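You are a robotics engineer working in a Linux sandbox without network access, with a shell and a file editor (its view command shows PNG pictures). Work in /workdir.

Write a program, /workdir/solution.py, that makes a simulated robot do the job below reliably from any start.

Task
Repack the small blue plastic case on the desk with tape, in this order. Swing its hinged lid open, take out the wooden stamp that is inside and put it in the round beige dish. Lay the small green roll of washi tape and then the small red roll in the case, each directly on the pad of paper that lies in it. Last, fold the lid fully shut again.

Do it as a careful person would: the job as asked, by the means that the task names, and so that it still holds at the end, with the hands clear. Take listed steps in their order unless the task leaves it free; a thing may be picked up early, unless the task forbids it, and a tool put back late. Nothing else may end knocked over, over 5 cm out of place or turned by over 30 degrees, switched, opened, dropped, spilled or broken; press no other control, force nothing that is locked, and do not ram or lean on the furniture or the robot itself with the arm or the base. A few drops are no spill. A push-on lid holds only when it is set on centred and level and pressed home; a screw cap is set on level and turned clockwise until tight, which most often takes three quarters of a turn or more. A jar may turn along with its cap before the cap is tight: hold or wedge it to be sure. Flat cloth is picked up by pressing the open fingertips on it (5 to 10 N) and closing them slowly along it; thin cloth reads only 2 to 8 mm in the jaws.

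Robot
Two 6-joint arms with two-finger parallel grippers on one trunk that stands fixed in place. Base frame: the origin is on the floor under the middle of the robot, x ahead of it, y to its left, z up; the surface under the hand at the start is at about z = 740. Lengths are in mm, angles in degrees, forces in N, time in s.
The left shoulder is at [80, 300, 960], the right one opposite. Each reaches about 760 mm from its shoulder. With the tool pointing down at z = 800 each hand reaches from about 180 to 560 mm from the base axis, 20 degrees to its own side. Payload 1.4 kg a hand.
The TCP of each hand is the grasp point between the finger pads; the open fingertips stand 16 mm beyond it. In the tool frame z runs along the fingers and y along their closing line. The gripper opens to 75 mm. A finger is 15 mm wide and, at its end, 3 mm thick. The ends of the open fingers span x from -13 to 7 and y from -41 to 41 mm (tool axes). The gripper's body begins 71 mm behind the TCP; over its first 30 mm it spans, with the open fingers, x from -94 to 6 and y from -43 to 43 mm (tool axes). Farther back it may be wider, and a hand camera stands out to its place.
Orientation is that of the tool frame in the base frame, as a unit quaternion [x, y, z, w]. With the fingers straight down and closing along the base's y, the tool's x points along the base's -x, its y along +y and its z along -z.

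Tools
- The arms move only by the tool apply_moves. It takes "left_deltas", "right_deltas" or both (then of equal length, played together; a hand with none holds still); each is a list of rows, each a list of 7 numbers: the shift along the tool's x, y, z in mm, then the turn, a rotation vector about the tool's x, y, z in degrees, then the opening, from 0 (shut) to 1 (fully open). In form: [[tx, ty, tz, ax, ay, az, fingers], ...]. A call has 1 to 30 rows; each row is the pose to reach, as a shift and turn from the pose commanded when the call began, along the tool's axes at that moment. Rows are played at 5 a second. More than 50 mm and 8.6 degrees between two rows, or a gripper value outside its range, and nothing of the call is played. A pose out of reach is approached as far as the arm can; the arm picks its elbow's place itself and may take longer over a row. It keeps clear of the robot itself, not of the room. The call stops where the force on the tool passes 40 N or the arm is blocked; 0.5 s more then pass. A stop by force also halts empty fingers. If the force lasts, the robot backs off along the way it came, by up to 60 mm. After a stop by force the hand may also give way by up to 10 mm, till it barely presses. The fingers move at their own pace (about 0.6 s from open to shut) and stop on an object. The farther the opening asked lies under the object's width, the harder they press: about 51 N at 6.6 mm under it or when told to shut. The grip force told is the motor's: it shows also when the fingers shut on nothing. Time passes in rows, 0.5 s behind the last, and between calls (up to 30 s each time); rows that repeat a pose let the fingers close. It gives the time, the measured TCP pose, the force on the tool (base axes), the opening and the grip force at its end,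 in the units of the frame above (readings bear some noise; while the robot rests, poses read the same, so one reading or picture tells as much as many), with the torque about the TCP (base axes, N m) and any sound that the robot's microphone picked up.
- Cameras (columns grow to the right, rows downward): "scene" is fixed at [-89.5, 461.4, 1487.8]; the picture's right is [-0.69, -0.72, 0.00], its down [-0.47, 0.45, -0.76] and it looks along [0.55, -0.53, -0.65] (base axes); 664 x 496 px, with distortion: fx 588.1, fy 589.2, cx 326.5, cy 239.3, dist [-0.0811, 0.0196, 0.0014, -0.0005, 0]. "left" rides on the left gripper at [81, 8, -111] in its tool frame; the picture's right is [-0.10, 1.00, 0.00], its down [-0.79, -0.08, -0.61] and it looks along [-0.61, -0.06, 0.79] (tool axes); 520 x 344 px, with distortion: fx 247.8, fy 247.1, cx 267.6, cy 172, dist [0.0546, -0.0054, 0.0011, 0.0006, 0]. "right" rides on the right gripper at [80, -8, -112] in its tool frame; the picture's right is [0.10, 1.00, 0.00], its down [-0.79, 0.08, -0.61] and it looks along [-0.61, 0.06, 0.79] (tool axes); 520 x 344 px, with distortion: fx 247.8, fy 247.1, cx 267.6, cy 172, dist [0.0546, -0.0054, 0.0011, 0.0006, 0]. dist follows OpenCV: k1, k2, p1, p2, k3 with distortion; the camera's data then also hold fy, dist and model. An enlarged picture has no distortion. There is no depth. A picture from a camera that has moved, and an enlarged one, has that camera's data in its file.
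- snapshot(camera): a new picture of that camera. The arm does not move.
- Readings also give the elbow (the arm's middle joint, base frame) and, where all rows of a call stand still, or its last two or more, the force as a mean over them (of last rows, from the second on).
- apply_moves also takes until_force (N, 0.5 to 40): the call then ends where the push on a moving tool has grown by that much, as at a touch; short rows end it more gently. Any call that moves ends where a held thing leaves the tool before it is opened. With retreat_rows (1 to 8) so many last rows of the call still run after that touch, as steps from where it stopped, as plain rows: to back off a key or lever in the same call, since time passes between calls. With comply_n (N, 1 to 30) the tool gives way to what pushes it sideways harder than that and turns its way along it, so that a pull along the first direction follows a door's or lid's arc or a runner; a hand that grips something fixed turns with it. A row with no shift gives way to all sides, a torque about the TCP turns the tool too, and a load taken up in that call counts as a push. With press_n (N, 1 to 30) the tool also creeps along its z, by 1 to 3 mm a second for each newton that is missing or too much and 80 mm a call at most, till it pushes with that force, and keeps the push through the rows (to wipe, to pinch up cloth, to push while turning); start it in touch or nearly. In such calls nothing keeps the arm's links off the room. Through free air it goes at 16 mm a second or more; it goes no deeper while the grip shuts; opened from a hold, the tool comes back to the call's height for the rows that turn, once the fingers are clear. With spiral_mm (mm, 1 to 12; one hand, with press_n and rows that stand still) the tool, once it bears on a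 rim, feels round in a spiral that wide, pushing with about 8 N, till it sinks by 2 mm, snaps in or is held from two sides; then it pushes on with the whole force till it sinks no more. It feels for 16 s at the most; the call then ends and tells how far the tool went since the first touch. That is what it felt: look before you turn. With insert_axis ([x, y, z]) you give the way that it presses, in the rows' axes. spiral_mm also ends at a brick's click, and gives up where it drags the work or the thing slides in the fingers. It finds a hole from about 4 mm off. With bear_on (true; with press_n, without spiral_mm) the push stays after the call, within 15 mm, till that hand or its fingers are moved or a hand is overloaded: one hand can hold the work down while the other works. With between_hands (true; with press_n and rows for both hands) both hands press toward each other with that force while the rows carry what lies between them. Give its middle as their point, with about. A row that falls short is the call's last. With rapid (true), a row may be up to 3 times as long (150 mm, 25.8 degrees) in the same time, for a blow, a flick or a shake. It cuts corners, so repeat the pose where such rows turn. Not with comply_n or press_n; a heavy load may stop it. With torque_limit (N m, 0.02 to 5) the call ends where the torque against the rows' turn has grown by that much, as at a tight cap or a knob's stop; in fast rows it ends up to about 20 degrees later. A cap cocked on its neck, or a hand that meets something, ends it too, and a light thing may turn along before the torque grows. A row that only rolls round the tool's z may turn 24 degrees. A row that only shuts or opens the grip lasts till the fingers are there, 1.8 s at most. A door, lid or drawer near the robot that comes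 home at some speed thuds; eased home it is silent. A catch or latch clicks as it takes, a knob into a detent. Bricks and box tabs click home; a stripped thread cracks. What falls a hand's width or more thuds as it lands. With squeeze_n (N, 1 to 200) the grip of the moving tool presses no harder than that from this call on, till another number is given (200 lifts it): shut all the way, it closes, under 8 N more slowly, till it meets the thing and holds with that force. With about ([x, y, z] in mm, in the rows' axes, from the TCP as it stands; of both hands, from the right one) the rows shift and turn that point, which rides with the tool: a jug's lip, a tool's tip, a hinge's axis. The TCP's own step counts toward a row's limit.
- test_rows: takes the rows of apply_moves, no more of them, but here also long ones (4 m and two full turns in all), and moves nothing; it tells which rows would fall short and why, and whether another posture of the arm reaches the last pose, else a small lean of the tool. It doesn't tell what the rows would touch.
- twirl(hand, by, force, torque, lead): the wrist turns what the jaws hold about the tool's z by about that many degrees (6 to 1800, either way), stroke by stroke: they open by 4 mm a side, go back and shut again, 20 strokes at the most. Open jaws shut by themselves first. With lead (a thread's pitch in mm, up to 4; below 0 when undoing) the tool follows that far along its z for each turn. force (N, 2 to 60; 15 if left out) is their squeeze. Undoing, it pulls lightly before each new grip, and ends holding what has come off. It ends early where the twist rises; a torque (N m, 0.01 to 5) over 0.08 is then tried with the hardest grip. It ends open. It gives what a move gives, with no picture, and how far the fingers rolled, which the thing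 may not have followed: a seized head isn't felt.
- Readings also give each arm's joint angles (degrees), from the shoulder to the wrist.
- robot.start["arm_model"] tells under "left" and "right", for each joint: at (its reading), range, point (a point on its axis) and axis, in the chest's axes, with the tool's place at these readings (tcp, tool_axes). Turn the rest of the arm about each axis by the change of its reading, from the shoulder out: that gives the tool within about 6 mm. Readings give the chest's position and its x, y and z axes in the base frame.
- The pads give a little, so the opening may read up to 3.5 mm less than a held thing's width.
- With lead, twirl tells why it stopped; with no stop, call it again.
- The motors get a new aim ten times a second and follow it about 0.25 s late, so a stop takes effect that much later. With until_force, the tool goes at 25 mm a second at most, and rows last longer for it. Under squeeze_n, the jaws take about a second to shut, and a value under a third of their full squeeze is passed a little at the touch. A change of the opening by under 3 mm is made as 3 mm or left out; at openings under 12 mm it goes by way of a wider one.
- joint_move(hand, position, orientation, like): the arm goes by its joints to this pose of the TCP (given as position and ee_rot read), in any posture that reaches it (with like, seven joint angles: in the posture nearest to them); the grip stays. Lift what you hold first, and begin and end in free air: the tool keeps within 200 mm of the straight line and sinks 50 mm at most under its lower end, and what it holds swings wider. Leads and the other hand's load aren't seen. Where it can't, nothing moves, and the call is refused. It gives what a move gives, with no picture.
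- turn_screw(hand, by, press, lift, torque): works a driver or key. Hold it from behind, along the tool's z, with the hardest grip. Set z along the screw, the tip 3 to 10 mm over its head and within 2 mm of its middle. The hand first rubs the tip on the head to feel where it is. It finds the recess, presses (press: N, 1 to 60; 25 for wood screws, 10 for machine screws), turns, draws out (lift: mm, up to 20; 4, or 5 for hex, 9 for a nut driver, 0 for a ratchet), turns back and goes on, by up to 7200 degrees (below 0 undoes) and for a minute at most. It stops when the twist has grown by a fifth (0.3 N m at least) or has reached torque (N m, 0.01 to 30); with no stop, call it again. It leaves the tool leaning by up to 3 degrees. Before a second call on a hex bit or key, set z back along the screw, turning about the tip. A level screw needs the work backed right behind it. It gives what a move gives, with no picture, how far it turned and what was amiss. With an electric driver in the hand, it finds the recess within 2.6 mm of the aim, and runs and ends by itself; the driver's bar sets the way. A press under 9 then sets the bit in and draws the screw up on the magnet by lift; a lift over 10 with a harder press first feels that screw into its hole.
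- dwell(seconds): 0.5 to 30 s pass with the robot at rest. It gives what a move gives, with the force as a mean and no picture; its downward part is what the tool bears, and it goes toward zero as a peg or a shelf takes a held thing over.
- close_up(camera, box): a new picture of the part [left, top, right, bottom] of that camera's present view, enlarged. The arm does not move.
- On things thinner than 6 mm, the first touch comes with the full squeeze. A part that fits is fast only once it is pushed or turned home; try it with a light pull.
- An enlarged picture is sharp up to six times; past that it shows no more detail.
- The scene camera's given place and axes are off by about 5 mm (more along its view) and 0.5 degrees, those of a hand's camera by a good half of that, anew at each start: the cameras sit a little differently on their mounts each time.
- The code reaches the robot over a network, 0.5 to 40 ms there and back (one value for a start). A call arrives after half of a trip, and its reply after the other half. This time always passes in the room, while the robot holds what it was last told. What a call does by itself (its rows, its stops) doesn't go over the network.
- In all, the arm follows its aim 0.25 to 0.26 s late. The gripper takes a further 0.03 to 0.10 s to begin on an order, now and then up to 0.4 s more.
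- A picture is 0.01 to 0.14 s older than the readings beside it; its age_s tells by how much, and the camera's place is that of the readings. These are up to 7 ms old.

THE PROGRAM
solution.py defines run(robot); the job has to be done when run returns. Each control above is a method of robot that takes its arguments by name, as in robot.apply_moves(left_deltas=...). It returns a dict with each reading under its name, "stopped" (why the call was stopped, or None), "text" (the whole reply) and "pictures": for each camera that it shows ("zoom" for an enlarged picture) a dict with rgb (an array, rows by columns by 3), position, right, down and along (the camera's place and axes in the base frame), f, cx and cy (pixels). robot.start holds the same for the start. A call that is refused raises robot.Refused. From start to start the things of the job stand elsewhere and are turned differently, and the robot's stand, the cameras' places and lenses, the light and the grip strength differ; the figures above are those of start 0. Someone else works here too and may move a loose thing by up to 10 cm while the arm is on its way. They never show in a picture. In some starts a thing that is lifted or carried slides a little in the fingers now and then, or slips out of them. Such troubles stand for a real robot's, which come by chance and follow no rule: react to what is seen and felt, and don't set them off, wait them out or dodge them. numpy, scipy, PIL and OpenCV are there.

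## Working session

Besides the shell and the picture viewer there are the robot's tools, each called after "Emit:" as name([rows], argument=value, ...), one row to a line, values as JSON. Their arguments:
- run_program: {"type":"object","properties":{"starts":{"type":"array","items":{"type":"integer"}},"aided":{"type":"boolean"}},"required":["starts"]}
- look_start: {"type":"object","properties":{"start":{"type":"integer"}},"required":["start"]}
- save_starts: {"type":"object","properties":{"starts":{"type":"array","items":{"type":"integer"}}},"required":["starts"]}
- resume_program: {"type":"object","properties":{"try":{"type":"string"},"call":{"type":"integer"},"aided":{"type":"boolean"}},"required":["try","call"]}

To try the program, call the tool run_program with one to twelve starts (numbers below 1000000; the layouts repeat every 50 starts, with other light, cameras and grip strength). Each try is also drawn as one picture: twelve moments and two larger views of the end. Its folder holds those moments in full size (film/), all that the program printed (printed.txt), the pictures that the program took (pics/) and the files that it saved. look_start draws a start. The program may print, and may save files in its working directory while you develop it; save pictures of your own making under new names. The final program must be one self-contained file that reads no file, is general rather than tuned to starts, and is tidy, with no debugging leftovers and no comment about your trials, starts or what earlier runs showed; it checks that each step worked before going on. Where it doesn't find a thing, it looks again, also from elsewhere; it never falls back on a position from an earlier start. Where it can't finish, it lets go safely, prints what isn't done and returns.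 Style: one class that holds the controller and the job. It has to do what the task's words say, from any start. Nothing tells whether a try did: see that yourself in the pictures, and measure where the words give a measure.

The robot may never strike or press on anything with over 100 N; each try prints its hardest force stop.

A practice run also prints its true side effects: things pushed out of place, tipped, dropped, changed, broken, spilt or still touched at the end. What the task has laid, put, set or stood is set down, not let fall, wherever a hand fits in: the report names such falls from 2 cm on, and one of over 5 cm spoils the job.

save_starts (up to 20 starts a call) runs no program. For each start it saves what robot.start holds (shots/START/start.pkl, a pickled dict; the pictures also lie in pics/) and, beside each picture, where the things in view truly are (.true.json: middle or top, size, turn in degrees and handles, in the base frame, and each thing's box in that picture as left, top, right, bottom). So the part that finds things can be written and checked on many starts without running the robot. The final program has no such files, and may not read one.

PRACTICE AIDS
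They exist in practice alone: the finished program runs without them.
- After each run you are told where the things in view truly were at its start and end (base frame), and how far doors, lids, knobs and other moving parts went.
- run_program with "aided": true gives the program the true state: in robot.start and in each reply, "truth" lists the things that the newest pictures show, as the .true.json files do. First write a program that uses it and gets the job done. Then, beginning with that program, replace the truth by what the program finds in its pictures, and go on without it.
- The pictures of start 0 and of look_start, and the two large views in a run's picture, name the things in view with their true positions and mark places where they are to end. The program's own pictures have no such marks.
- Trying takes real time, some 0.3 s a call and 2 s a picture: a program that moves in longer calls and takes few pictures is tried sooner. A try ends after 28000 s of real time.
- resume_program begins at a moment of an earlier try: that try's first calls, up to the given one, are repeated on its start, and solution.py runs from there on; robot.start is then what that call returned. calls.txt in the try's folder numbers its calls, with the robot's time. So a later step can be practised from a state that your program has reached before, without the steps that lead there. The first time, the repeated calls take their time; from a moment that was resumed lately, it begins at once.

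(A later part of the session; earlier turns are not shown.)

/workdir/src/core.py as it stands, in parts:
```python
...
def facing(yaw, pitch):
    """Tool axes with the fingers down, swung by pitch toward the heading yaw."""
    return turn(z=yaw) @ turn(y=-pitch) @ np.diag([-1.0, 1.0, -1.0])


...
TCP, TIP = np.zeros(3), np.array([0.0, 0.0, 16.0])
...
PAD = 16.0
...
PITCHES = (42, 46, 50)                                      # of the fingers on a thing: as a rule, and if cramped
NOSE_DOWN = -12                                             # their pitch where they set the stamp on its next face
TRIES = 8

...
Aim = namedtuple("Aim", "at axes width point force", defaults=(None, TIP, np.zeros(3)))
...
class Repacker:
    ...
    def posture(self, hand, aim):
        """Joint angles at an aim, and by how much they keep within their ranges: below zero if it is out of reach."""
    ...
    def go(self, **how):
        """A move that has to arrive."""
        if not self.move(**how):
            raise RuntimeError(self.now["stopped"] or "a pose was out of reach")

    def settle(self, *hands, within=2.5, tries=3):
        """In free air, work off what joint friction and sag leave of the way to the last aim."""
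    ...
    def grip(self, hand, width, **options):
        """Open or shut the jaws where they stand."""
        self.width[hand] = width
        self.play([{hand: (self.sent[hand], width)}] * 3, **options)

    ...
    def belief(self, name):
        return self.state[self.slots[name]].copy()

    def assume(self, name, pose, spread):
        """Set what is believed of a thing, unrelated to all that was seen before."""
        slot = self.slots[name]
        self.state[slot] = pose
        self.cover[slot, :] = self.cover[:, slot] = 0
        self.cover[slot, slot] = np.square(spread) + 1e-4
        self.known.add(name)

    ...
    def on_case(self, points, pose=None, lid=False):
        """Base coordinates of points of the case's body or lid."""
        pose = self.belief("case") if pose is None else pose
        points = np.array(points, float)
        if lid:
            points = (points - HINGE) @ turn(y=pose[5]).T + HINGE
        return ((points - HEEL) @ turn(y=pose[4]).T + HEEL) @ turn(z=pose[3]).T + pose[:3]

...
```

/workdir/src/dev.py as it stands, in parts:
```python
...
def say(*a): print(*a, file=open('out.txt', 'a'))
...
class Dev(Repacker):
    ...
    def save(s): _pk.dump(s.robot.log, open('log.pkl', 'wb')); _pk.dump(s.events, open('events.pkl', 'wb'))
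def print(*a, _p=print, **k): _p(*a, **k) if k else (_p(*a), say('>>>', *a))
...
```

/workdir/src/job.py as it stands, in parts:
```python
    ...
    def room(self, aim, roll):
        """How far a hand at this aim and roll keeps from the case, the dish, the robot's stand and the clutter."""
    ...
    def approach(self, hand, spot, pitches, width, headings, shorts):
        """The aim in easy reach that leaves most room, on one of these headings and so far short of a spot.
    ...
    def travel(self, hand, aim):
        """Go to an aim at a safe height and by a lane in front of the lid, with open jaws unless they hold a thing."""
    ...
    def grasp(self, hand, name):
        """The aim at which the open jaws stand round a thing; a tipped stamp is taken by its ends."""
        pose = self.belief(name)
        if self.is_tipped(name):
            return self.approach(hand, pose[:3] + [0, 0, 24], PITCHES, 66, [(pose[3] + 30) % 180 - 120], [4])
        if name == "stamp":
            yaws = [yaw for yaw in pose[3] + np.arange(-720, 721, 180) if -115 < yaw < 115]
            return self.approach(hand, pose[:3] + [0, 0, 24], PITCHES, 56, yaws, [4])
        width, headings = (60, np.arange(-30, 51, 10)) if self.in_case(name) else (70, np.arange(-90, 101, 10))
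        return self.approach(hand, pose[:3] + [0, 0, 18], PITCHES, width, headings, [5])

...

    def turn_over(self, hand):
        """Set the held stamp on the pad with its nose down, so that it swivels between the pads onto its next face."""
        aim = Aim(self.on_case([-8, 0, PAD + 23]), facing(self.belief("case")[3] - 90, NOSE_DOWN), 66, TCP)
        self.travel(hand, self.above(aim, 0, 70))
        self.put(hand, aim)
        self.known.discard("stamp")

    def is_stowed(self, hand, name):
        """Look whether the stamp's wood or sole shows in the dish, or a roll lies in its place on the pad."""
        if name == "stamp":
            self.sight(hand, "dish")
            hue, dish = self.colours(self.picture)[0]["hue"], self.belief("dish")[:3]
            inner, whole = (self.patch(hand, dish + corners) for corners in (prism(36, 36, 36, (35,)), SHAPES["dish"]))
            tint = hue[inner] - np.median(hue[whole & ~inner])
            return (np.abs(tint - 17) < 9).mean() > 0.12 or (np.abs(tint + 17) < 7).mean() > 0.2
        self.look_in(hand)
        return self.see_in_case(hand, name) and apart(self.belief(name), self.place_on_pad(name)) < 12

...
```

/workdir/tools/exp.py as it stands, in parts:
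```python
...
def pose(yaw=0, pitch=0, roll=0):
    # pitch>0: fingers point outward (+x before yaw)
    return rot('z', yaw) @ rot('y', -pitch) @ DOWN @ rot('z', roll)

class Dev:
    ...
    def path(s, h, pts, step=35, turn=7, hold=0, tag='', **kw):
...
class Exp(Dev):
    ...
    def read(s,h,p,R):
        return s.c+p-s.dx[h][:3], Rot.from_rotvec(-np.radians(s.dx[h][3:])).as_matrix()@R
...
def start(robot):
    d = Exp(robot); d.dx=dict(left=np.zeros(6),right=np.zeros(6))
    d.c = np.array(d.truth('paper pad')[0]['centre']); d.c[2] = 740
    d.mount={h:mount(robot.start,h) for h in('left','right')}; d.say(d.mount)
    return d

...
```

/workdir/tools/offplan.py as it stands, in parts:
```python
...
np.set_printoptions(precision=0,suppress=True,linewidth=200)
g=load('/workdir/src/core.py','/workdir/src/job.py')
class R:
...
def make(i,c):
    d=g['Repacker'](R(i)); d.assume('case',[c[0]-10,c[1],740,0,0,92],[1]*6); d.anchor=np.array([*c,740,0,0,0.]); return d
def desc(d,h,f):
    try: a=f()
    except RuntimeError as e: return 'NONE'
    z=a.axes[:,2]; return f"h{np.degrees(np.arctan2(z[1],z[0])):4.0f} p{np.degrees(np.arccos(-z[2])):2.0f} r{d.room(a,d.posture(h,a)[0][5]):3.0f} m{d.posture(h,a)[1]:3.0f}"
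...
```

```bash
cd /workdir && python - <<'E'
import sys; sys.path.insert(0,'/workdir/tools')
from offplan import *
for c in [(510,-30),(460,-30),(410,-30)]:
    d=make(0,c); cx=min(max(480,c[0]-30),c[0]-5); d.assume('case',[cx,c[1],740,0,0,92],[1]*6)
    print(c)
    for dx,dy,h in ((-8,50,-90),(-12,50,-90),(-12,50,-100),(-8,45,-100),(-8,45,-110),(-8,0,70),(-8,-30,70),(-8,-30,60)):
      out=[]
      for p in (-12,-6,0):
        for up in (0,25,65):
          a=g['Aim'](d.on_case([dx,dy,39+up]),g['facing'](h,p),66,g['TCP']); an,m=d.posture('left',a); out.append(f'm{m:.0f} r{d.room(a,an[5]):.0f}')
        out.append('|')
      d.assume('stamp',[cx+dx,c[1]+dy-9,756,h+90,90],[1]*5)
      print(dx,dy,h,*out,desc(d,'left',lambda:d.grasp('left','stamp')))
E
```

```text
(510, -30)
-8 50 -90 m-99 r6 m-99 r16 m-99 r17 | m-99 r9 m-99 r16 m-99 r17 | m13 r10 m8 r16 m-99 r18 | h -90 p42 r  8 m 51
-12 50 -90 m-99 r2 m-99 r14 m-99 r21 | m-99 r6 m-99 r15 m-99 r21 | m16 r7 m12 r16 m-7 r22 | h -90 p42 r  5 m 51
-12 50 -100 m-99 r-2 m-99 r10 m-99 r25 | m10 r-1 m4 r12 m-99 r24 | m20 r4 m16 r14 m7 r23 | h-100 p42 r  5 m 48
-8 45 -100 m-99 r1 m-99 r14 m-99 r21 | m-7 r2 m-99 r15 m-99 r20 | m16 r5 m12 r17 m-5 r19 | h-100 p42 r  8 m 48
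-8 45 -110 m2 r-4 m-99 r12 m-99 r26 | m15 r-1 m11 r13 m-8 r24 | m21 r4 m16 r15 m7 r22 | h-110 p42 r  4 m 36
-8 0 70 m17 r-12 m17 r-12 m17 r-12 | m16 r-12 m16 r-11 m12 r-10 | m14 r-10 m14 r-9 m6 r-8 | h-110 p42 r  4 m 34
-8 -30 70 m15 r-13 m15 r-13 m5 r-12 | m11 r-12 m6 r-11 m-99 r-10 | m-8 r-10 m-99 r-9 m-99 r-8 | h-110 p42 r  3 m 25
-8 -30 60 m-99 r-13 m-99 r-14 m-99 r-14 | m-99 r-14 m-99 r-13 m-99 r-14 | m-99 r-14 m-99 r-13 m-99 r-11 | NONE
(460, -30)
-8 50 -90 m-99 r6 m-99 r16 m-99 r17 | m15 r9 m10 r16 m-1 r17 | m24 r10 m20 r16 m12 r18 | h -90 p42 r  8 m 52
-12 50 -90 m-10 r2 m-99 r14 m-99 r21 | m16 r6 m11 r15 m2 r21 | m25 r7 m21 r16 m13 r22 | h -90 p42 r  5 m 52
-12 50 -100 m12 r-2 m8 r10 m-2 r25 | m20 r-1 m16 r12 m8 r24 | m27 r4 m23 r14 m15 r23 | h-100 p42 r  5 m 48
-8 45 -100 m8 r1 m3 r14 m-99 r21 | m18 r2 m14 r15 m5 r20 | m25 r5 m21 r17 m13 r19 | h-100 p42 r  8 m 48
-8 45 -110 m17 r-4 m13 r12 m5 r26 | m23 r-1 m19 r13 m11 r24 | m27 r4 m23 r15 m16 r22 | h-110 p42 r  4 m 38
-8 0 70 m16 r-12 m16 r-12 m16 r-12 | m14 r-12 m14 r-11 m14 r-10 | m12 r-10 m12 r-9 m12 r-8 | h-110 p42 r  4 m 44
-8 -30 70 m13 r-13 m13 r-13 m13 r-12 | m11 r-12 m11 r-11 m11 r-10 | m10 r-10 m10 r-9 m8 r-8 | h-110 p42 r  3 m 39
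-8 -30 60 m22 r-13 m19 r-14 m11 r-14 | m20 r-14 m16 r-13 m7 r-14 | m17 r-14 m13 r-13 m-3 r-11 | NONE
(410, -30)
-8 50 -90 m18 r6 m14 r16 m7 r17 | m26 r9 m22 r16 m15 r17 | m34 r10 m30 r16 m23 r18 | h -90 p42 r  8 m 53
-12 50 -90 m19 r2 m15 r14 m8 r21 | m27 r6 m23 r15 m16 r21 | m35 r7 m30 r16 m23 r22 | h -90 p42 r  5 m 53
-12 50 -100 m24 r-2 m20 r10 m13 r25 | m30 r-1 m26 r12 m19 r24 | m36 r4 m32 r14 m25 r23 | h-100 p42 r  5 m 49
-8 45 -100 m22 r1 m18 r14 m11 r21 | m28 r2 m24 r15 m17 r20 | m34 r5 m30 r17 m23 r19 | h-100 p42 r  8 m 49
-8 45 -110 m27 r-4 m23 r12 m16 r26 | m32 r-1 m28 r13 m21 r24 | m36 r4 m32 r15 m25 r22 | h-110 p42 r  4 m 42
-8 0 70 m12 r-12 m12 r-12 m12 r-12 | m11 r-12 m11 r-11 m11 r-10 | m9 r-10 m9 r-9 m9 r-8 | h-110 p42 r  4 m 48
-8 -30 70 m9 r-13 m9 r-13 m9 r-12 | m8 r-12 m8 r-11 m8 r-10 | m6 r-10 m6 r-9 m6 r-8 | h-110 p42 r  3 m 49
-8 -30 60 m20 r-14 m20 r-14 m20 r-14 | m18 r-14 m18 r-13 m18 r-14 | m16 r-14 m16 r-13 m16 r-11 | NONE
```

```bash
cd /workdir && python - <<'E'
def sub(p, pairs):
    s=open(p).read()
    for a,b in pairs:
        assert s.count(a)==1,(a,s.count(a)); s=s.replace(a,b)
    open(p,'w').write(s)
s=open('src/job.py').read()
a=s.index('    def turn_over'); b=s.index('    def is_stowed')
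s=s[:a]+'''    def turn_over(self, hand):
        """Set the held stamp's far edge on the pad and roll it onto its next face; it swivels between the fingers."""
        axes = facing(self.belief("case")[3] - 90, 7)
        high, low, *arc = (Aim(self.on_case([-8, y, PAD + z]), axes, None, TCP)
                           for y, z in ((44, 80), (44, 40), (44, 28), (34, 26), (24, 21)))
        self.travel(hand, high._replace(axes=facing(self.belief("case")[3] - 90, 30)))
        self.go(**{hand: low}, step=12, rest=2)
        self.settle(hand)
        self.go(**{hand: arc}, step=3)
        self.held = None
        self.known.discard("stamp")
        self.grip(hand, 66)
        self.go(**{hand: [low, high._replace(axes=facing(self.belief("case")[3] - 90, 30))]}, step=12)

'''+s[b:]
open('src/job.py','w').write(s)
sub('src/job.py',[("self.approach(hand, pose[:3] + [0, 0, 24], PITCHES, 66,","self.approach(hand, pose[:3] + [0, 0, 24], PITCHES[2:], 66,")])
sub('src/core.py',[("""NOSE_DOWN = -12                                             # their pitch where they set the stamp on its next face
""","")])
E
cat > src/faults2.py <<'E'

class Stop(BaseException): pass
class Faulty(Dev):
    used = False
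    def pick(s, hand, name):
        super().pick(hand, name)
        if name == 'stamp' and not s.used:
            s.used = True
            rng = np.random.default_rng(int(abs(s.robot.start['left_position'][1] * 10 + s.robot.start['right_position'][0] * 1000)))
            off = [rng.uniform(-40, 10), 80 + rng.choice([-1, 1, 1]) * rng.uniform(3, 14), 100]
            say('INJECT', np.array(off))
            s.travel(hand, Aim(s.on_case(off), s.held.source.axes, None, TCP)); s.grip(hand, 60); s.grip(hand, 0)
    def stow(s, hand, name):
        if name != 'stamp': raise Stop()
        super().stow(hand, name)
def run(robot):
    d = Faulty(robot)
    try: d.run()
    except Stop: pass
    except Exception: say(_tb.format_exc()[-700:])
    finally: d.save()
E
cat src/core.py src/job.py src/dev.py src/faults2.py > solution.py; python -c "import solution"; python - <<'E'
import sys; sys.path.insert(0,'/workdir/tools')
from offplan import *
for c in [(510,-30),(460,-30),(510,20),(410,70)]:
    d=make(0,c); cx=min(max(480,c[0]-30),c[0]-5); d.assume('case',[cx,c[1],740,0,0,92],[1]*6)
    out=[]
    for y,z,p in ((44,84,30),(44,40,7),(24,21,7)):
        a=g['Aim'](d.on_case([-8,y,16+z]),g['facing'](-90,p),66,g['TCP']); an,m=d.posture('left',a); out.append(f'm{m:.0f} r{d.room(a,an[5]):.0f}')
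    d.assume('stamp',[cx-8,c[1]+33,756,0,90],[1]*5)
    print(c,out,desc(d,'left',lambda:d.grasp('left','stamp')))
E
```

```text
(510, -30) ['m43 r17', 'm23 r16', 'm15 r10'] h -90 p50 r  6 m 44
(460, -30) ['m47 r17', 'm30 r16', 'm29 r10'] h -90 p50 r  6 m 45
(510, 20) ['m43 r17', 'm31 r16', 'm31 r10'] h -90 p50 r  6 m 42
(410, 70) ['m53 r17', 'm47 r16', 'm49 r10'] h -90 p50 r  6 m 40
```

Emit:
run_program(starts=[80,81,82,83,84,88], aided=true)

```text
start 80: the program ran to its end; ended at 310 s after 149 calls; force stops 0; side effects: rubber stamp tipped; rubber stamp was dropped, not set down; picture: runs/056_start80/film.png
truly, at the start (base frame, mm): autumn leaves project case lid middle [459.0, 70.0, 798.0], turned to -0.0 degrees (shut 0.0, open 170.0); rubber stamp middle [460.0, 70.0, 771.0], turned -180.0 degrees; sorting dish middle [486.0, 293.0, 758.0], turned 167.0 degrees; washi tape middle [347.0, -57.0, 747.0], turned 153.0 degrees; paper pad middle [460.0, 70.0, 750.0], turned -90.0 degrees; washi tape middle [562.0, -211.0, 747.0], turned 57.0 degrees; class card middle [400.0, -330.0, 741.0], turned -180.0 degrees; sequin packet middle [536.0, 485.0, 875.0], turned 179.0 degrees; sequin packet middle [532.0, 487.0, 846.0], turned 180.0 degrees; sequin packet middle [536.0, 486.0, 817.0], turned 178.0 degrees; basket middle [535.0, 490.0, 802.0], turned -90.0 degrees; sequin packet middle [531.0, 493.0, 788.0], turned -179.0 degrees; stapler arm middle [635.0, 339.0, 781.0], turned to -0.0 degrees (shut 0.0, open 9.0); sequin packet middle [532.0, 489.0, 759.0], turned -178.0 degrees; coloured pencil middle [648.0, 214.0, 910.0], turned -176.0 degrees; coloured pencil middle [646.0, 198.0, 910.0], turned -117.0 degrees
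truly, at the end (base frame, mm): autumn leaves project case lid middle [532.0, 68.0, 870.0], turned to 91.4 degrees (shut 0.0, open 170.0); rubber stamp middle [545.0, 227.0, 765.0], turned -48.0 degrees; sorting dish middle [486.0, 293.0, 758.0], turned 167.0 degrees; washi tape middle [347.0, -57.0, 747.0], turned 153.0 degrees; paper pad middle [468.0, 70.0, 750.0], turned -93.0 degrees; washi tape middle [562.0, -211.0, 747.0], turned 57.0 degrees; sequin packet middle [536.0, 485.0, 875.0], turned 179.0 degrees; sequin packet middle [532.0, 487.0, 846.0], turned 180.0 degrees; class card middle [400.0, -330.0, 741.0], turned -180.0 degrees; sequin packet middle [536.0, 486.0, 817.0], turned 178.0 degrees; basket middle [535.0, 490.0, 802.0], turned -90.0 degrees; sequin packet middle [531.0, 493.0, 788.0], turned -179.0 degrees; sequin packet middle [532.0, 489.0, 759.0], turned -178.0 degrees; stapler arm middle [635.0, 339.0, 781.0], turned to -0.0 degrees (shut 0.0, open 9.0); coloured pencil middle [648.0, 214.0, 910.0], turned -176.0 degrees; coloured pencil middle [646.0, 198.0, 910.0], turned -117.0 degrees
truly, parts that move: autumn leaves project case lid turns from 0 (shut) to 170 (open) degrees: -0 at the start, -0 to 106.5 on the way, 91.4 at the end; stapler arm turns from 0 (shut) to 9 (open) degrees: -0 at the start, -0 to -0 on the way, -0 at the end
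Trying to put the stamp in the dish: the jaws have lost what they held
Trying to put the stamp in the dish: there is no room to reach in
Trying to put the stamp in the dish: there is no room to reach in
Trying to put the stamp in the dish: there is no room to reach in
Trying to put the stamp in the dish: there is no room to reach in
Trying to put the stamp in the dish: there is no room to reach in
Trying to put the stamp in the dish: there is no room to reach in
Trying to put the stamp in the dish: there is no room to reach in
Not done: put the stamp in the dish; lay the green roll in the case; lay the red roll in the case; shut the lid

start 81: the program ran to its end; ended at 336 s after 181 calls; force stops 0; side effects: rubber stamp was dropped, not set down; picture: runs/056_start81/film.png
truly, at the start (base frame, mm): autumn leaves project case lid middle [459.0, -30.0, 798.0], turned to -0.0 degrees (shut 0.0, open 170.0); rubber stamp middle [460.0, -30.0, 771.0], turned -180.0 degrees; sorting dish middle [518.0, 143.0, 758.0], turned -87.0 degrees; washi tape middle [410.0, -187.0, 747.0], turned -107.0 degrees; paper pad middle [460.0, -30.0, 750.0], turned -90.0 degrees; washi tape middle [486.0, -247.0, 747.0], turned -21.0 degrees; sequin packet middle [536.0, 385.0, 875.0], turned 179.0 degrees; sequin packet middle [532.0, 387.0, 846.0], turned 180.0 degrees; sequin packet middle [536.0, 386.0, 817.0], turned 178.0 degrees; sequin packet middle [531.0, 393.0, 788.0], turned -179.0 degrees; basket middle [535.0, 390.0, 802.0], turned -90.0 degrees; class card middle [400.0, -430.0, 741.0], turned -180.0 degrees; sequin packet middle [532.0, 389.0, 759.0], turned -178.0 degrees; stapler arm middle [635.0, 239.0, 781.0], turned to -0.0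 degrees (shut 0.0, open 9.0); stapler middle [635.0, 240.0, 756.0], turned -100.0 degrees; gel pen middle [655.0, -209.0, 979.0], turned -31.0 degrees
truly, at the end (base frame, mm): autumn leaves project case lid middle [528.0, -30.0, 870.0], turned to 90.2 degrees (shut 0.0, open 170.0); rubber stamp middle [464.0, 87.0, 755.0], turned -174.0 degrees; sorting dish middle [518.0, 143.0, 758.0], turned -87.0 degrees; washi tape middle [410.0, -187.0, 747.0], turned -107.0 degrees; paper pad middle [465.0, -33.0, 750.0], turned -88.0 degrees; washi tape middle [486.0, -247.0, 747.0], turned -21.0 degrees; sequin packet middle [536.0, 385.0, 875.0], turned 179.0 degrees; sequin packet middle [532.0, 387.0, 846.0], turned 180.0 degrees; class card middle [400.0, -430.0, 741.0], turned -180.0 degrees; sequin packet middle [536.0, 386.0, 817.0], turned 178.0 degrees; basket middle [535.0, 390.0, 802.0], turned -90.0 degrees; sequin packet middle [531.0, 393.0, 788.0], turned -179.0 degrees; sequin packet middle [532.0, 389.0, 759.0], turned -178.0 degrees; gel pen middle [655.0, -209.0, 979.0], turned -31.0 degrees; coloured pencil middle [648.0, 114.0, 910.0], turned -176.0 degrees; stapler arm middle [635.0, 239.0, 781.0], turned to -0.0 degrees (shut 0.0, open 9.0)
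truly, parts that move: autumn leaves project case lid turns from 0 (shut) to 170 (open) degrees: -0 at the start, -0 to 105.6 on the way, 90.2 at the end; stapler arm turns from 0 (shut) to 9 (open) degrees: -0 at the start, -0 to -0 on the way, -0 at the end
Trying to put the stamp in the dish: the jaws have lost what they held
Trying to put the stamp in the dish: there is no room to reach in
Trying to put the stamp in the dish: there is no room to reach in
Trying to put the stamp in the dish: there is no room to reach in
Trying to put the stamp in the dish: there is no room to reach in
Trying to put the stamp in the dish: there is no room to reach in
Trying to put the stamp in the dish: there is no room to reach in
Trying to put the stamp in the dish: there is no room to reach in
Not done: put the stamp in the dish; lay the green roll in the case; lay the red roll in the case; shut the lid

start 82: the program ran to its end; ended at 371 s after 188 calls; force stops 0; side effects: rubber stamp tipped; rubber stamp was dropped, not set down; picture: runs/056_start82/film.png
truly, at the start (base frame, mm): autumn leaves project case lid middle [459.0, 70.0, 798.0], turned to -0.0 degrees (shut 0.0, open 170.0); rubber stamp middle [460.0, 70.0, 771.0], turned -180.0 degrees; sorting dish middle [386.0, 374.0, 758.0], turned -3.0 degrees; washi tape middle [381.0, -151.0, 747.0], turned -48.0 degrees; paper pad middle [460.0, 70.0, 750.0], turned -90.0 degrees; washi tape middle [481.0, -243.0, 747.0], turned 5.0 degrees; class card middle [400.0, -330.0, 741.0], turned -180.0 degrees; sequin packet middle [536.0, 485.0, 875.0], turned 179.0 degrees; sequin packet middle [532.0, 487.0, 846.0], turned 180.0 degrees; sequin packet middle [536.0, 486.0, 817.0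], turned 178.0 degrees; basket middle [535.0, 490.0, 802.0], turned -90.0 degrees; sequin packet middle [531.0, 493.0, 788.0], turned -179.0 degrees; stapler arm middle [635.0, 339.0, 781.0], turned to -0.0 degrees (shut 0.0, open 9.0); sequin packet middle [532.0, 489.0, 759.0], turned -178.0 degrees; coloured pencil middle [648.0, 214.0, 910.0], turned -176.0 degrees; project case middle [460.0, 70.0, 768.0], turned -90.0 degrees
truly, at the end (base frame, mm): autumn leaves project case lid middle [529.0, 78.0, 870.0], turned to 92.1 degrees (shut 0.0, open 170.0); rubber stamp middle [465.0, 112.0, 774.0], turned -177.0 degrees; sorting dish middle [386.0, 374.0, 758.0], turned -3.0 degrees; washi tape middle [381.0, -151.0, 747.0], turned -48.0 degrees; paper pad middle [464.0, 75.0, 750.0], turned -88.0 degrees; washi tape middle [481.0, -243.0, 747.0], turned 5.0 degrees; sequin packet middle [536.0, 485.0, 875.0], turned 179.0 degrees; class card middle [400.0, -330.0, 741.0], turned -180.0 degrees; sequin packet middle [532.0, 487.0, 846.0], turned 180.0 degrees; basket middle [535.0, 490.0, 802.0], turned -90.0 degrees; gel pen middle [655.0, -109.0, 979.0], turned -31.0 degrees; gel pen middle [670.0, -218.0, 1006.0], turned 180.0 degrees; gel pen middle [667.0, -140.0, 1006.0], turned -177.0 degrees; gel pen middle [670.0, -250.0, 1006.0], turned 180.0 degrees; gel pen middle [666.0, -286.0, 1006.0], turned -177.0 degrees; gel pen middle [671.0, -105.0, 1006.0], turned -180.0 degrees
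truly, parts that move: autumn leaves project case lid turns from 0 (shut) to 170 (open) degrees: -0 at the start, -0 to 105.9 on the way, 92.1 at the end; stapler arm turns from 0 (shut) to 9 (open) degrees: -0 at the start, -0 to -0 on the way, -0 at the end
Trying to put the stamp in the dish: the jaws have lost what they held
Trying to put the stamp in the dish: there is no room to reach in
Trying to put the stamp in the dish: there is no room to reach in
Trying to put the stamp in the dish: there is no room to reach in
Trying to put the stamp in the dish: there is no room to reach in
Trying to put the stamp in the dish: the stamp is no longer where it was
Trying to put the stamp in the dish: there is no room to reach in
Trying to put the stamp in the dish: there is no room to reach in
Not done: put the stamp in the dish; lay the green roll in the case; lay the red roll in the case; shut the lid

start 83: the program ran to its end; ended at 350 s after 177 calls; force stops 0; side effects: rubber stamp tipped; picture: runs/056_start83/film.png
truly, at the start (base frame, mm): autumn leaves project case lid middle [509.0, 70.0, 798.0], turned to -0.0 degrees (shut 0.0, open 170.0); rubber stamp middle [510.0, 70.0, 771.0], turned -180.0 degrees; sorting dish middle [455.0, 302.0, 758.0], turned -19.0 degrees; washi tape middle [473.0, -218.0, 747.0], turned -145.0 degrees; paper pad middle [510.0, 70.0, 750.0], turned -90.0 degrees; washi tape middle [612.0, -305.0, 747.0], turned -162.0 degrees; class card middle [450.0, -330.0, 741.0], turned -180.0 degrees; sequin packet middle [586.0, 485.0, 875.0], turned 179.0 degrees; sequin packet middle [582.0, 487.0, 846.0], turned 180.0 degrees; sequin packet middle [586.0, 486.0, 817.0], turned 178.0 degrees; basket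 middle [585.0, 490.0, 802.0], turned -90.0 degrees; sequin packet middle [581.0, 493.0, 788.0], turned -179.0 degrees; project case middle [510.0, 70.0, 768.0], turned -90.0 degrees; sequin packet middle [582.0, 489.0, 759.0], turned -178.0 degrees; stapler arm middle [685.0, 339.0, 781.0], turned to -0.0 degrees (shut 0.0, open 9.0); coloured pencil middle [698.0, 214.0, 910.0], turned -176.0 degrees
truly, at the end (base frame, mm): autumn leaves project case lid middle [548.0, 71.0, 870.0], turned to 88.6 degrees (shut 0.0, open 170.0); rubber stamp middle [496.0, 74.0, 781.0], turned 179.0 degrees; sorting dish middle [455.0, 302.0, 758.0], turned -19.0 degrees; washi tape middle [473.0, -218.0, 747.0], turned -145.0 degrees; paper pad middle [487.0, 73.0, 750.0], turned -92.0 degrees; washi tape middle [612.0, -305.0, 747.0], turned -162.0 degrees; sequin packet middle [586.0, 485.0, 875.0], turned 179.0 degrees; sequin packet middle [582.0, 487.0, 846.0], turned 180.0 degrees; class card middle [450.0, -330.0, 741.0], turned -180.0 degrees; sequin packet middle [586.0, 486.0, 817.0], turned 178.0 degrees; basket middle [585.0, 490.0, 802.0], turned -90.0 degrees; sequin packet middle [581.0, 493.0, 788.0], turned -179.0 degrees; sequin packet middle [582.0, 489.0, 759.0], turned -178.0 degrees; gel pen middle [705.0, -109.0, 979.0], turned -31.0 degrees; stapler arm middle [685.0, 339.0, 781.0], turned to -0.0 degrees (shut 0.0, open 9.0); gel pen middle [717.0, -140.0, 1006.0], turned -177.0 degrees
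truly, parts that move: autumn leaves project case lid turns from 0 (shut) to 170 (open) degrees: -0 at the start, -0 to 105.9 on the way, 88.6 at the end; stapler arm turns from 0 (shut) to 9 (open) degrees: -0 at the start, -0 to -0 on the way, -0 at the end
Trying to put the stamp in the dish: stopped in row 6 (left hand): the held thing left the tool; the commanded pose is now the measured one
Trying to put the stamp in the dish: the stamp is no longer where it was
Trying to put the stamp in the dish: the stamp is no longer where it was
Trying to put the stamp in the dish: the stamp is no longer where it was
Trying to put the stamp in the dish: the stamp is no longer where it was
Trying to put the stamp in the dish: the stamp is no longer where it was
Trying to put the stamp in the dish: the stamp is no longer where it was
Trying to put the stamp in the dish: the jaws missed the stamp
Not done: put the stamp in the dish; lay the green roll in the case; lay the red roll in the case; shut the lid

start 84: the program ran to its end; ended at 288 s after 149 calls; force stops 0; side effects: rubber stamp tipped; picture: runs/056_start84/film.png
truly, at the start (base frame, mm): autumn leaves project case lid middle [459.0, 70.0, 798.0], turned to -0.0 degrees (shut 0.0, open 170.0); rubber stamp middle [460.0, 70.0, 771.0], turned -180.0 degrees; sorting dish middle [530.0, 252.0, 758.0], turned -7.0 degrees; washi tape middle [409.0, -168.0, 747.0], turned -101.0 degrees; paper pad middle [460.0, 70.0, 750.0], turned -90.0 degrees; washi tape middle [525.0, -77.0, 747.0], turned -164.0 degrees; class card middle [400.0, -330.0, 741.0], turned -180.0 degrees; sequin packet middle [536.0, 485.0, 875.0], turned 179.0 degrees; sequin packet middle [532.0, 487.0,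 846.0], turned 180.0 degrees; sequin packet middle [536.0, 486.0, 817.0], turned 178.0 degrees; basket middle [535.0, 490.0, 802.0], turned -90.0 degrees; sequin packet middle [531.0, 493.0, 788.0], turned -179.0 degrees; stapler arm middle [635.0, 339.0, 781.0], turned to -0.0 degrees (shut 0.0, open 9.0); sequin packet middle [532.0, 489.0, 759.0], turned -178.0 degrees; coloured pencil middle [648.0, 214.0, 910.0], turned -176.0 degrees; coloured pencil middle [646.0, 198.0, 910.0], turned -117.0 degrees
truly, at the end (base frame, mm): autumn leaves project case lid middle [525.0, 69.0, 870.0], turned to 91.6 degrees (shut 0.0, open 170.0); rubber stamp middle [457.0, 125.0, 774.0], turned -172.0 degrees; sorting dish middle [530.0, 252.0, 758.0], turned -7.0 degrees; washi tape middle [409.0, -168.0, 747.0], turned -101.0 degrees; paper pad middle [461.0, 72.0, 750.0], turned -92.0 degrees; washi tape middle [525.0, -77.0, 747.0], turned -164.0 degrees; sequin packet middle [536.0, 485.0, 875.0], turned 179.0 degrees; class card middle [400.0, -330.0, 741.0], turned -180.0 degrees; basket middle [535.0, 490.0, 802.0], turned -90.0 degrees; gel pen middle [655.0, -109.0, 979.0], turned -31.0 degrees; gel pen middle [670.0, -218.0, 1006.0], turned 180.0 degrees; gel pen middle [667.0, -140.0, 1006.0], turned -177.0 degrees; gel pen middle [670.0, -250.0, 1006.0], turned 180.0 degrees; coloured pencil middle [648.0, 214.0, 910.0], turned -176.0 degrees; stapler arm middle [635.0, 339.0, 781.0], turned to -0.0 degrees (shut 0.0, open 9.0); gel pen middle [666.0, -286.0, 1006.0], turned -177.0 degrees
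truly, parts that move: autumn leaves project case lid turns from 0 (shut) to 170 (open) degrees: -0 at the start, -0 to 106.7 on the way, 91.6 at the end; stapler arm turns from 0 (shut) to 9 (open) degrees: -0 at the start, -0 to -0 on the way, -0 at the end
Trying to put the stamp in the dish: the jaws have lost what they held
Trying to put the stamp in the dish: there is no room to reach in
Trying to put the stamp in the dish: there is no room to reach in
Trying to put the stamp in the dish: there is no room to reach in
Trying to put the stamp in the dish: there is no room to reach in
Trying to put the stamp in the dish: there is no room to reach in
Trying to put the stamp in the dish: there is no room to reach in
Trying to put the stamp in the dish: there is no room to reach in
Not done: put the stamp in the dish; lay the green roll in the case; lay the red roll in the case; shut the lid

start 88: the program ran to its end; ended at 287 s after 155 calls; force stops 0; side effects: rubber stamp tipped; rubber stamp was dropped, not set down; picture: runs/056_start88/film.png
truly, at the start (base frame, mm): autumn leaves project case lid middle [509.0, -30.0, 798.0], turned to -0.0 degrees (shut 0.0, open 170.0); rubber stamp middle [510.0, -30.0, 771.0], turned -180.0 degrees; sorting dish middle [436.0, 157.0, 758.0], turned 98.0 degrees; washi tape middle [482.0, -201.0, 747.0], turned -166.0 degrees; paper pad middle [510.0, -30.0, 750.0], turned -90.0 degrees; washi tape middle [568.0, -251.0, 747.0], turned -69.0 degrees; class card middle [450.0, -430.0, 741.0], turned -180.0 degrees; sequin packet middle [586.0, 385.0, 875.0], turned 179.0 degrees; sequin packet middle [582.0, 387.0, 846.0], turned 180.0 degrees; sequin packet middle [586.0, 386.0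, 817.0], turned 178.0 degrees; sequin packet middle [581.0, 393.0, 788.0], turned -179.0 degrees; basket middle [585.0, 390.0, 802.0], turned -90.0 degrees; sequin packet middle [582.0, 389.0, 759.0], turned -178.0 degrees; stapler arm middle [685.0, 239.0, 781.0], turned to -0.0 degrees (shut 0.0, open 9.0); project case middle [510.0, -30.0, 768.0], turned -90.0 degrees; stapler middle [685.0, 240.0, 756.0], turned -100.0 degrees
truly, at the end (base frame, mm): autumn leaves project case lid middle [556.0, -33.0, 870.0], turned to 92.1 degrees (shut 0.0, open 170.0); rubber stamp middle [458.0, 103.0, 765.0], turned 138.0 degrees; sorting dish middle [431.0, 165.0, 758.0], turned 94.0 degrees; washi tape middle [482.0, -201.0, 747.0], turned -166.0 degrees; paper pad middle [490.0, -31.0, 750.0], turned -92.0 degrees; washi tape middle [568.0, -251.0, 747.0], turned -69.0 degrees; sequin packet middle [586.0, 385.0, 875.0], turned 179.0 degrees; sequin packet middle [582.0, 387.0, 846.0], turned 180.0 degrees; sequin packet middle [586.0, 386.0, 817.0], turned 178.0 degrees; class card middle [450.0, -430.0, 741.0], turned -180.0 degrees; basket middle [585.0, 390.0, 802.0], turned -90.0 degrees; sequin packet middle [581.0, 393.0, 788.0], turned -179.0 degrees; sequin packet middle [582.0, 389.0, 759.0], turned -178.0 degrees; stapler arm middle [685.0, 239.0, 781.0], turned to -0.0 degrees (shut 0.0, open 9.0); gel pen middle [705.0, -209.0, 979.0], turned -31.0 degrees; coloured pencil middle [698.0, 114.0, 910.0], turned -176.0 degrees
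truly, parts that move: autumn leaves project case lid turns from 0 (shut) to 170 (open) degrees: -0 at the start, -0 to 105.5 on the way, 92.1 at the end; stapler arm turns from 0 (shut) to 9 (open) degrees: -0 at the start, -0 to -0 on the way, -0 at the end
Trying to put the stamp in the dish: the jaws have lost what they held
Trying to put the stamp in the dish: the stamp is no longer where it was
Trying to put the stamp in the dish: the stamp is no longer where it was
Trying to put the stamp in the dish: there is no room to reach in
Trying to put the stamp in the dish: there is no room to reach in
Trying to put the stamp in the dish: there is no room to reach in
Trying to put the stamp in the dish: there is no room to reach in
Trying to put the stamp in the dish: there is no room to reach in
Not done: put the stamp in the dish; lay the green roll in the case; lay the red roll in the case; shut the lid
```

```bash
cd /workdir && for s in 80 81 82 83 84 88; do echo "## $s"; sed -n '/INJECT\|held thing/,$p' runs/056_start$s/out.txt | grep -E "INJECT|see l stamp|spy stamp|>>>|turn_over" | sed -E 's/ \[[-0-9inf\/ ]*\/[-0-9inf\/ ]*\]//; s/ +/ /g; s/\[ /[/g; s/\. / /g; s/\.\]/]/g; s/ \]/]/g; s/Trying to put the stamp in the dish//' | cut -c1-120 | head -11; done
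```

```text
## 80
INJECT [5.2 86 100]
>>> : the jaws have lost what they held
#105 see l stamp FAIL 0.84>-0.02 [497.4 111 756 -1.1 -0] d [-47.6 -116 16] yaw -48.0 tilt 90
#107 see l stamp ok 0.79>0.73 [548.1 245.6 740 -15.6 -0] d [3.1 18.6 0] yaw -48.0 tilt 90
#109 see l stamp ok 0.65>0.63 [554 241.7 740 -29.9 -0] d [9 14.7 0] yaw -48.0 tilt 90
>>> : there is no room to reach in
#115 see l stamp ok 0.73>0.70 [556.5 239.1 740.1 -31 0] d [11.5 12.1 0.1] yaw -48.0 tilt 90
>>> : there is no room to reach in
#121 see l stamp ok 0.72>0.71 [557.1 238.4 740.3 -31.4 0] d [12.1 11.4 0.3] yaw -48.0 tilt 90
>>> : there is no room to reach in
#127 see l stamp ok 0.71>0.69 [557.4 237.9 740.3 -31.5 0] d [12.4 10.9 0.3] yaw -48.0 tilt 90
## 81
INJECT [9.5 83.9 100]
>>> : the jaws have lost what they held
#97 see l stamp FAIL 0.38>-0.04 [488.1 -30.2 756.2 1.4 0] d [24.1 -117.2 16.2] yaw -174.0 tilt 0
#99 see l stamp FAIL 0.47>0.00 [488.1 -30.2 756.2 1.4 0] d [24.1 -117.2 16.2] yaw -174.0 tilt 0
#102 spy stamp ok 0.45 [540.4 121 740 21.1 0] d [76.4 34 0] yaw -174.0 tilt 0
#104 see l stamp FAIL 0.38>0.28 [540.4 121 740 21.1 0] d [76.4 34 0] yaw -174.0 tilt 0
#106 see l stamp FAIL 0.48>0.37 [540.4 121 740 21.1 0] d [76.4 34 0] yaw -174.0 tilt 0
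#109 spy stamp ok 0.44 [538.9 123.1 740 24 0] d [74.9 36.1 0] yaw -174.0 tilt 0
#111 see l stamp FAIL 0.37>0.18 [538.9 123.1 740 24 0] d [74.9 36.1 0] yaw -174.0 tilt 0
#113 see l stamp FAIL 0.00>0.31 [] [538.9 123.1 740 24 0] d [74.9 36.1 0] yaw -174.0 tilt 0
#116 spy stamp ok 0.44 [539.1 113.6 740 8.9 0] d [75.1 26.6 0] yaw -174.0 tilt 0
## 82
INJECT [8.9 74.9 100]
>>> : the jaws have lost what they held
#96 see l stamp FAIL 0.45>-0.15 [488.2 61.8 755.9 0.8 -0] d [23.2 -50.2 -0.1] yaw -177.0 tilt 90
#98 see l stamp FAIL 0.61>0.00 [488.2 61.8 755.9 0.8 -0] d [23.2 -50.2 -0.1] yaw -177.0 tilt 90
#101 spy stamp ok 0.59 [397 394.8 740 -72 0] d [-68 282.8 -16] yaw -177.0 tilt 90
#103 see l stamp FAIL 0.55>0.47 [397 394.8 740 -72 0] d [-68 282.8 -16] yaw -177.0 tilt 90
#105 see l stamp ok 0.89>0.84 [454 103.3 756.1 1.3 90] d [-11 -8.7 0.1] yaw -177.0 tilt 90
#108 see l stamp ok 0.53>0.49 [457.3 98.3 756.1 2.3 90] d [-7.7 -13.7 0.1] yaw -177.0 tilt 90
>>> : there is no room to reach in
#115 see l stamp ok 0.44>0.40 [458.2 97.5 756.1 2.8 90] d [-6.8 -14.5 0.1] yaw -177.0 tilt 90
>>> : there is no room to reach in
## 83
INJECT [-5.6 92.5 100]
>>> : stopped in row 6 (left hand): the held thing left the tool; the commanded pose is now the measured one
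#93 see l stamp ok 0.69>0.48 [508 63.8 756 -56.2 90] d [15 -6.2 -0] yaw 175.0 tilt 90
#95 see l stamp ok 0.72>0.72 [489 332.2 740 149.5 -90] d [-4 262.2 -16] yaw 175.0 tilt 90
>>> : the stamp is no longer where it was
#101 see l stamp FAIL 0.58>0.38 [489.3 332 740 149.7 -90] d [-3.7 262 -16] yaw 175.0 tilt 90
#103 see l stamp FAIL 0.61>0.51 [489.3 332 740 149.7 -90] d [-3.7 262 -16] yaw 175.0 tilt 90
#106 spy stamp ok 0.60 [475.8 47.2 756 -84 90] d [-17.2 -22.8 0] yaw 175.0 tilt 90
#109 see l stamp ok 0.69>0.43 [505.3 63.2 756 -56.3 90] d [12.3 -6.8 0] yaw 175.0 tilt 90
#111 see l stamp ok 0.75>0.79 [535.2 93 756.1 -48.8 90] d [42.2 23 0.1] yaw 175.0 tilt 90
>>> : the stamp is no longer where it was
## 84
INJECT [1.3 70.4 100]
>>> : the jaws have lost what they held
#100 see l stamp ok 0.90>0.81 [466 115.6 756.1 14.9 90] d [9 -9.4 0.1] yaw -172.0 tilt 90
#103 see l stamp ok 0.92>0.81 [465.7 115.4 756.1 14.7 90] d [8.7 -9.6 0.1] yaw -172.0 tilt 90
>>> : there is no room to reach in
#110 see l stamp ok 0.93>0.81 [465.5 115.5 756.2 14.8 90] d [8.5 -9.5 0.2] yaw -172.0 tilt 90
>>> : there is no room to reach in
#117 see l stamp ok 0.91>0.81 [465.3 115.5 756.2 14.9 90] d [8.3 -9.5 0.2] yaw -172.0 tilt 90
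>>> : there is no room to reach in
#124 see l stamp ok 0.91>0.81 [465.1 115.3 756.3 15 90] d [8.1 -9.7 0.3] yaw -172.0 tilt 90
>>> : there is no room to reach in
## 88
INJECT [-18.2 89.4 100]
>>> : the jaws have lost what they held
#97 see l stamp ok 0.73>0.68 [463.2 97.3 740 48.5 -90] d [5.2 -5.7 0] yaw 138.0 tilt 90
#99 see l stamp ok 0.71>0.65 [463.1 96 740.3 48.6 -90] d [5.1 -7 0.3] yaw 138.0 tilt 90
#101 see l stamp ok 0.57>0.63 [462.7 96.9 740.3 48.6 -90] d [4.7 -6.1 0.3] yaw 138.0 tilt 90
#103 see l stamp ok 0.82>0.86 [471.2 74.5 739.2 42.2 -90] d [13.2 -28.5 -0.8] yaw 138.0 tilt 90
>>> : the stamp is no longer where it was
#109 see l stamp ok 0.75>0.67 [469.3 94.8 739.6 47.7 -90] d [11.3 -8.2 -0.4] yaw 138.0 tilt 90
#111 see l stamp ok 0.58>0.50 [468.4 156.5 740.1 79.4 90] d [10.4 53.5 0.1] yaw 138.0 tilt 90
>>> : the stamp is no longer where it was
#117 see l stamp FAIL 0.23>0.01 [] [469.2 156.1 740.1 79.3 90] d [11.2 53.1 0.1] yaw 138.0 tilt 90
```

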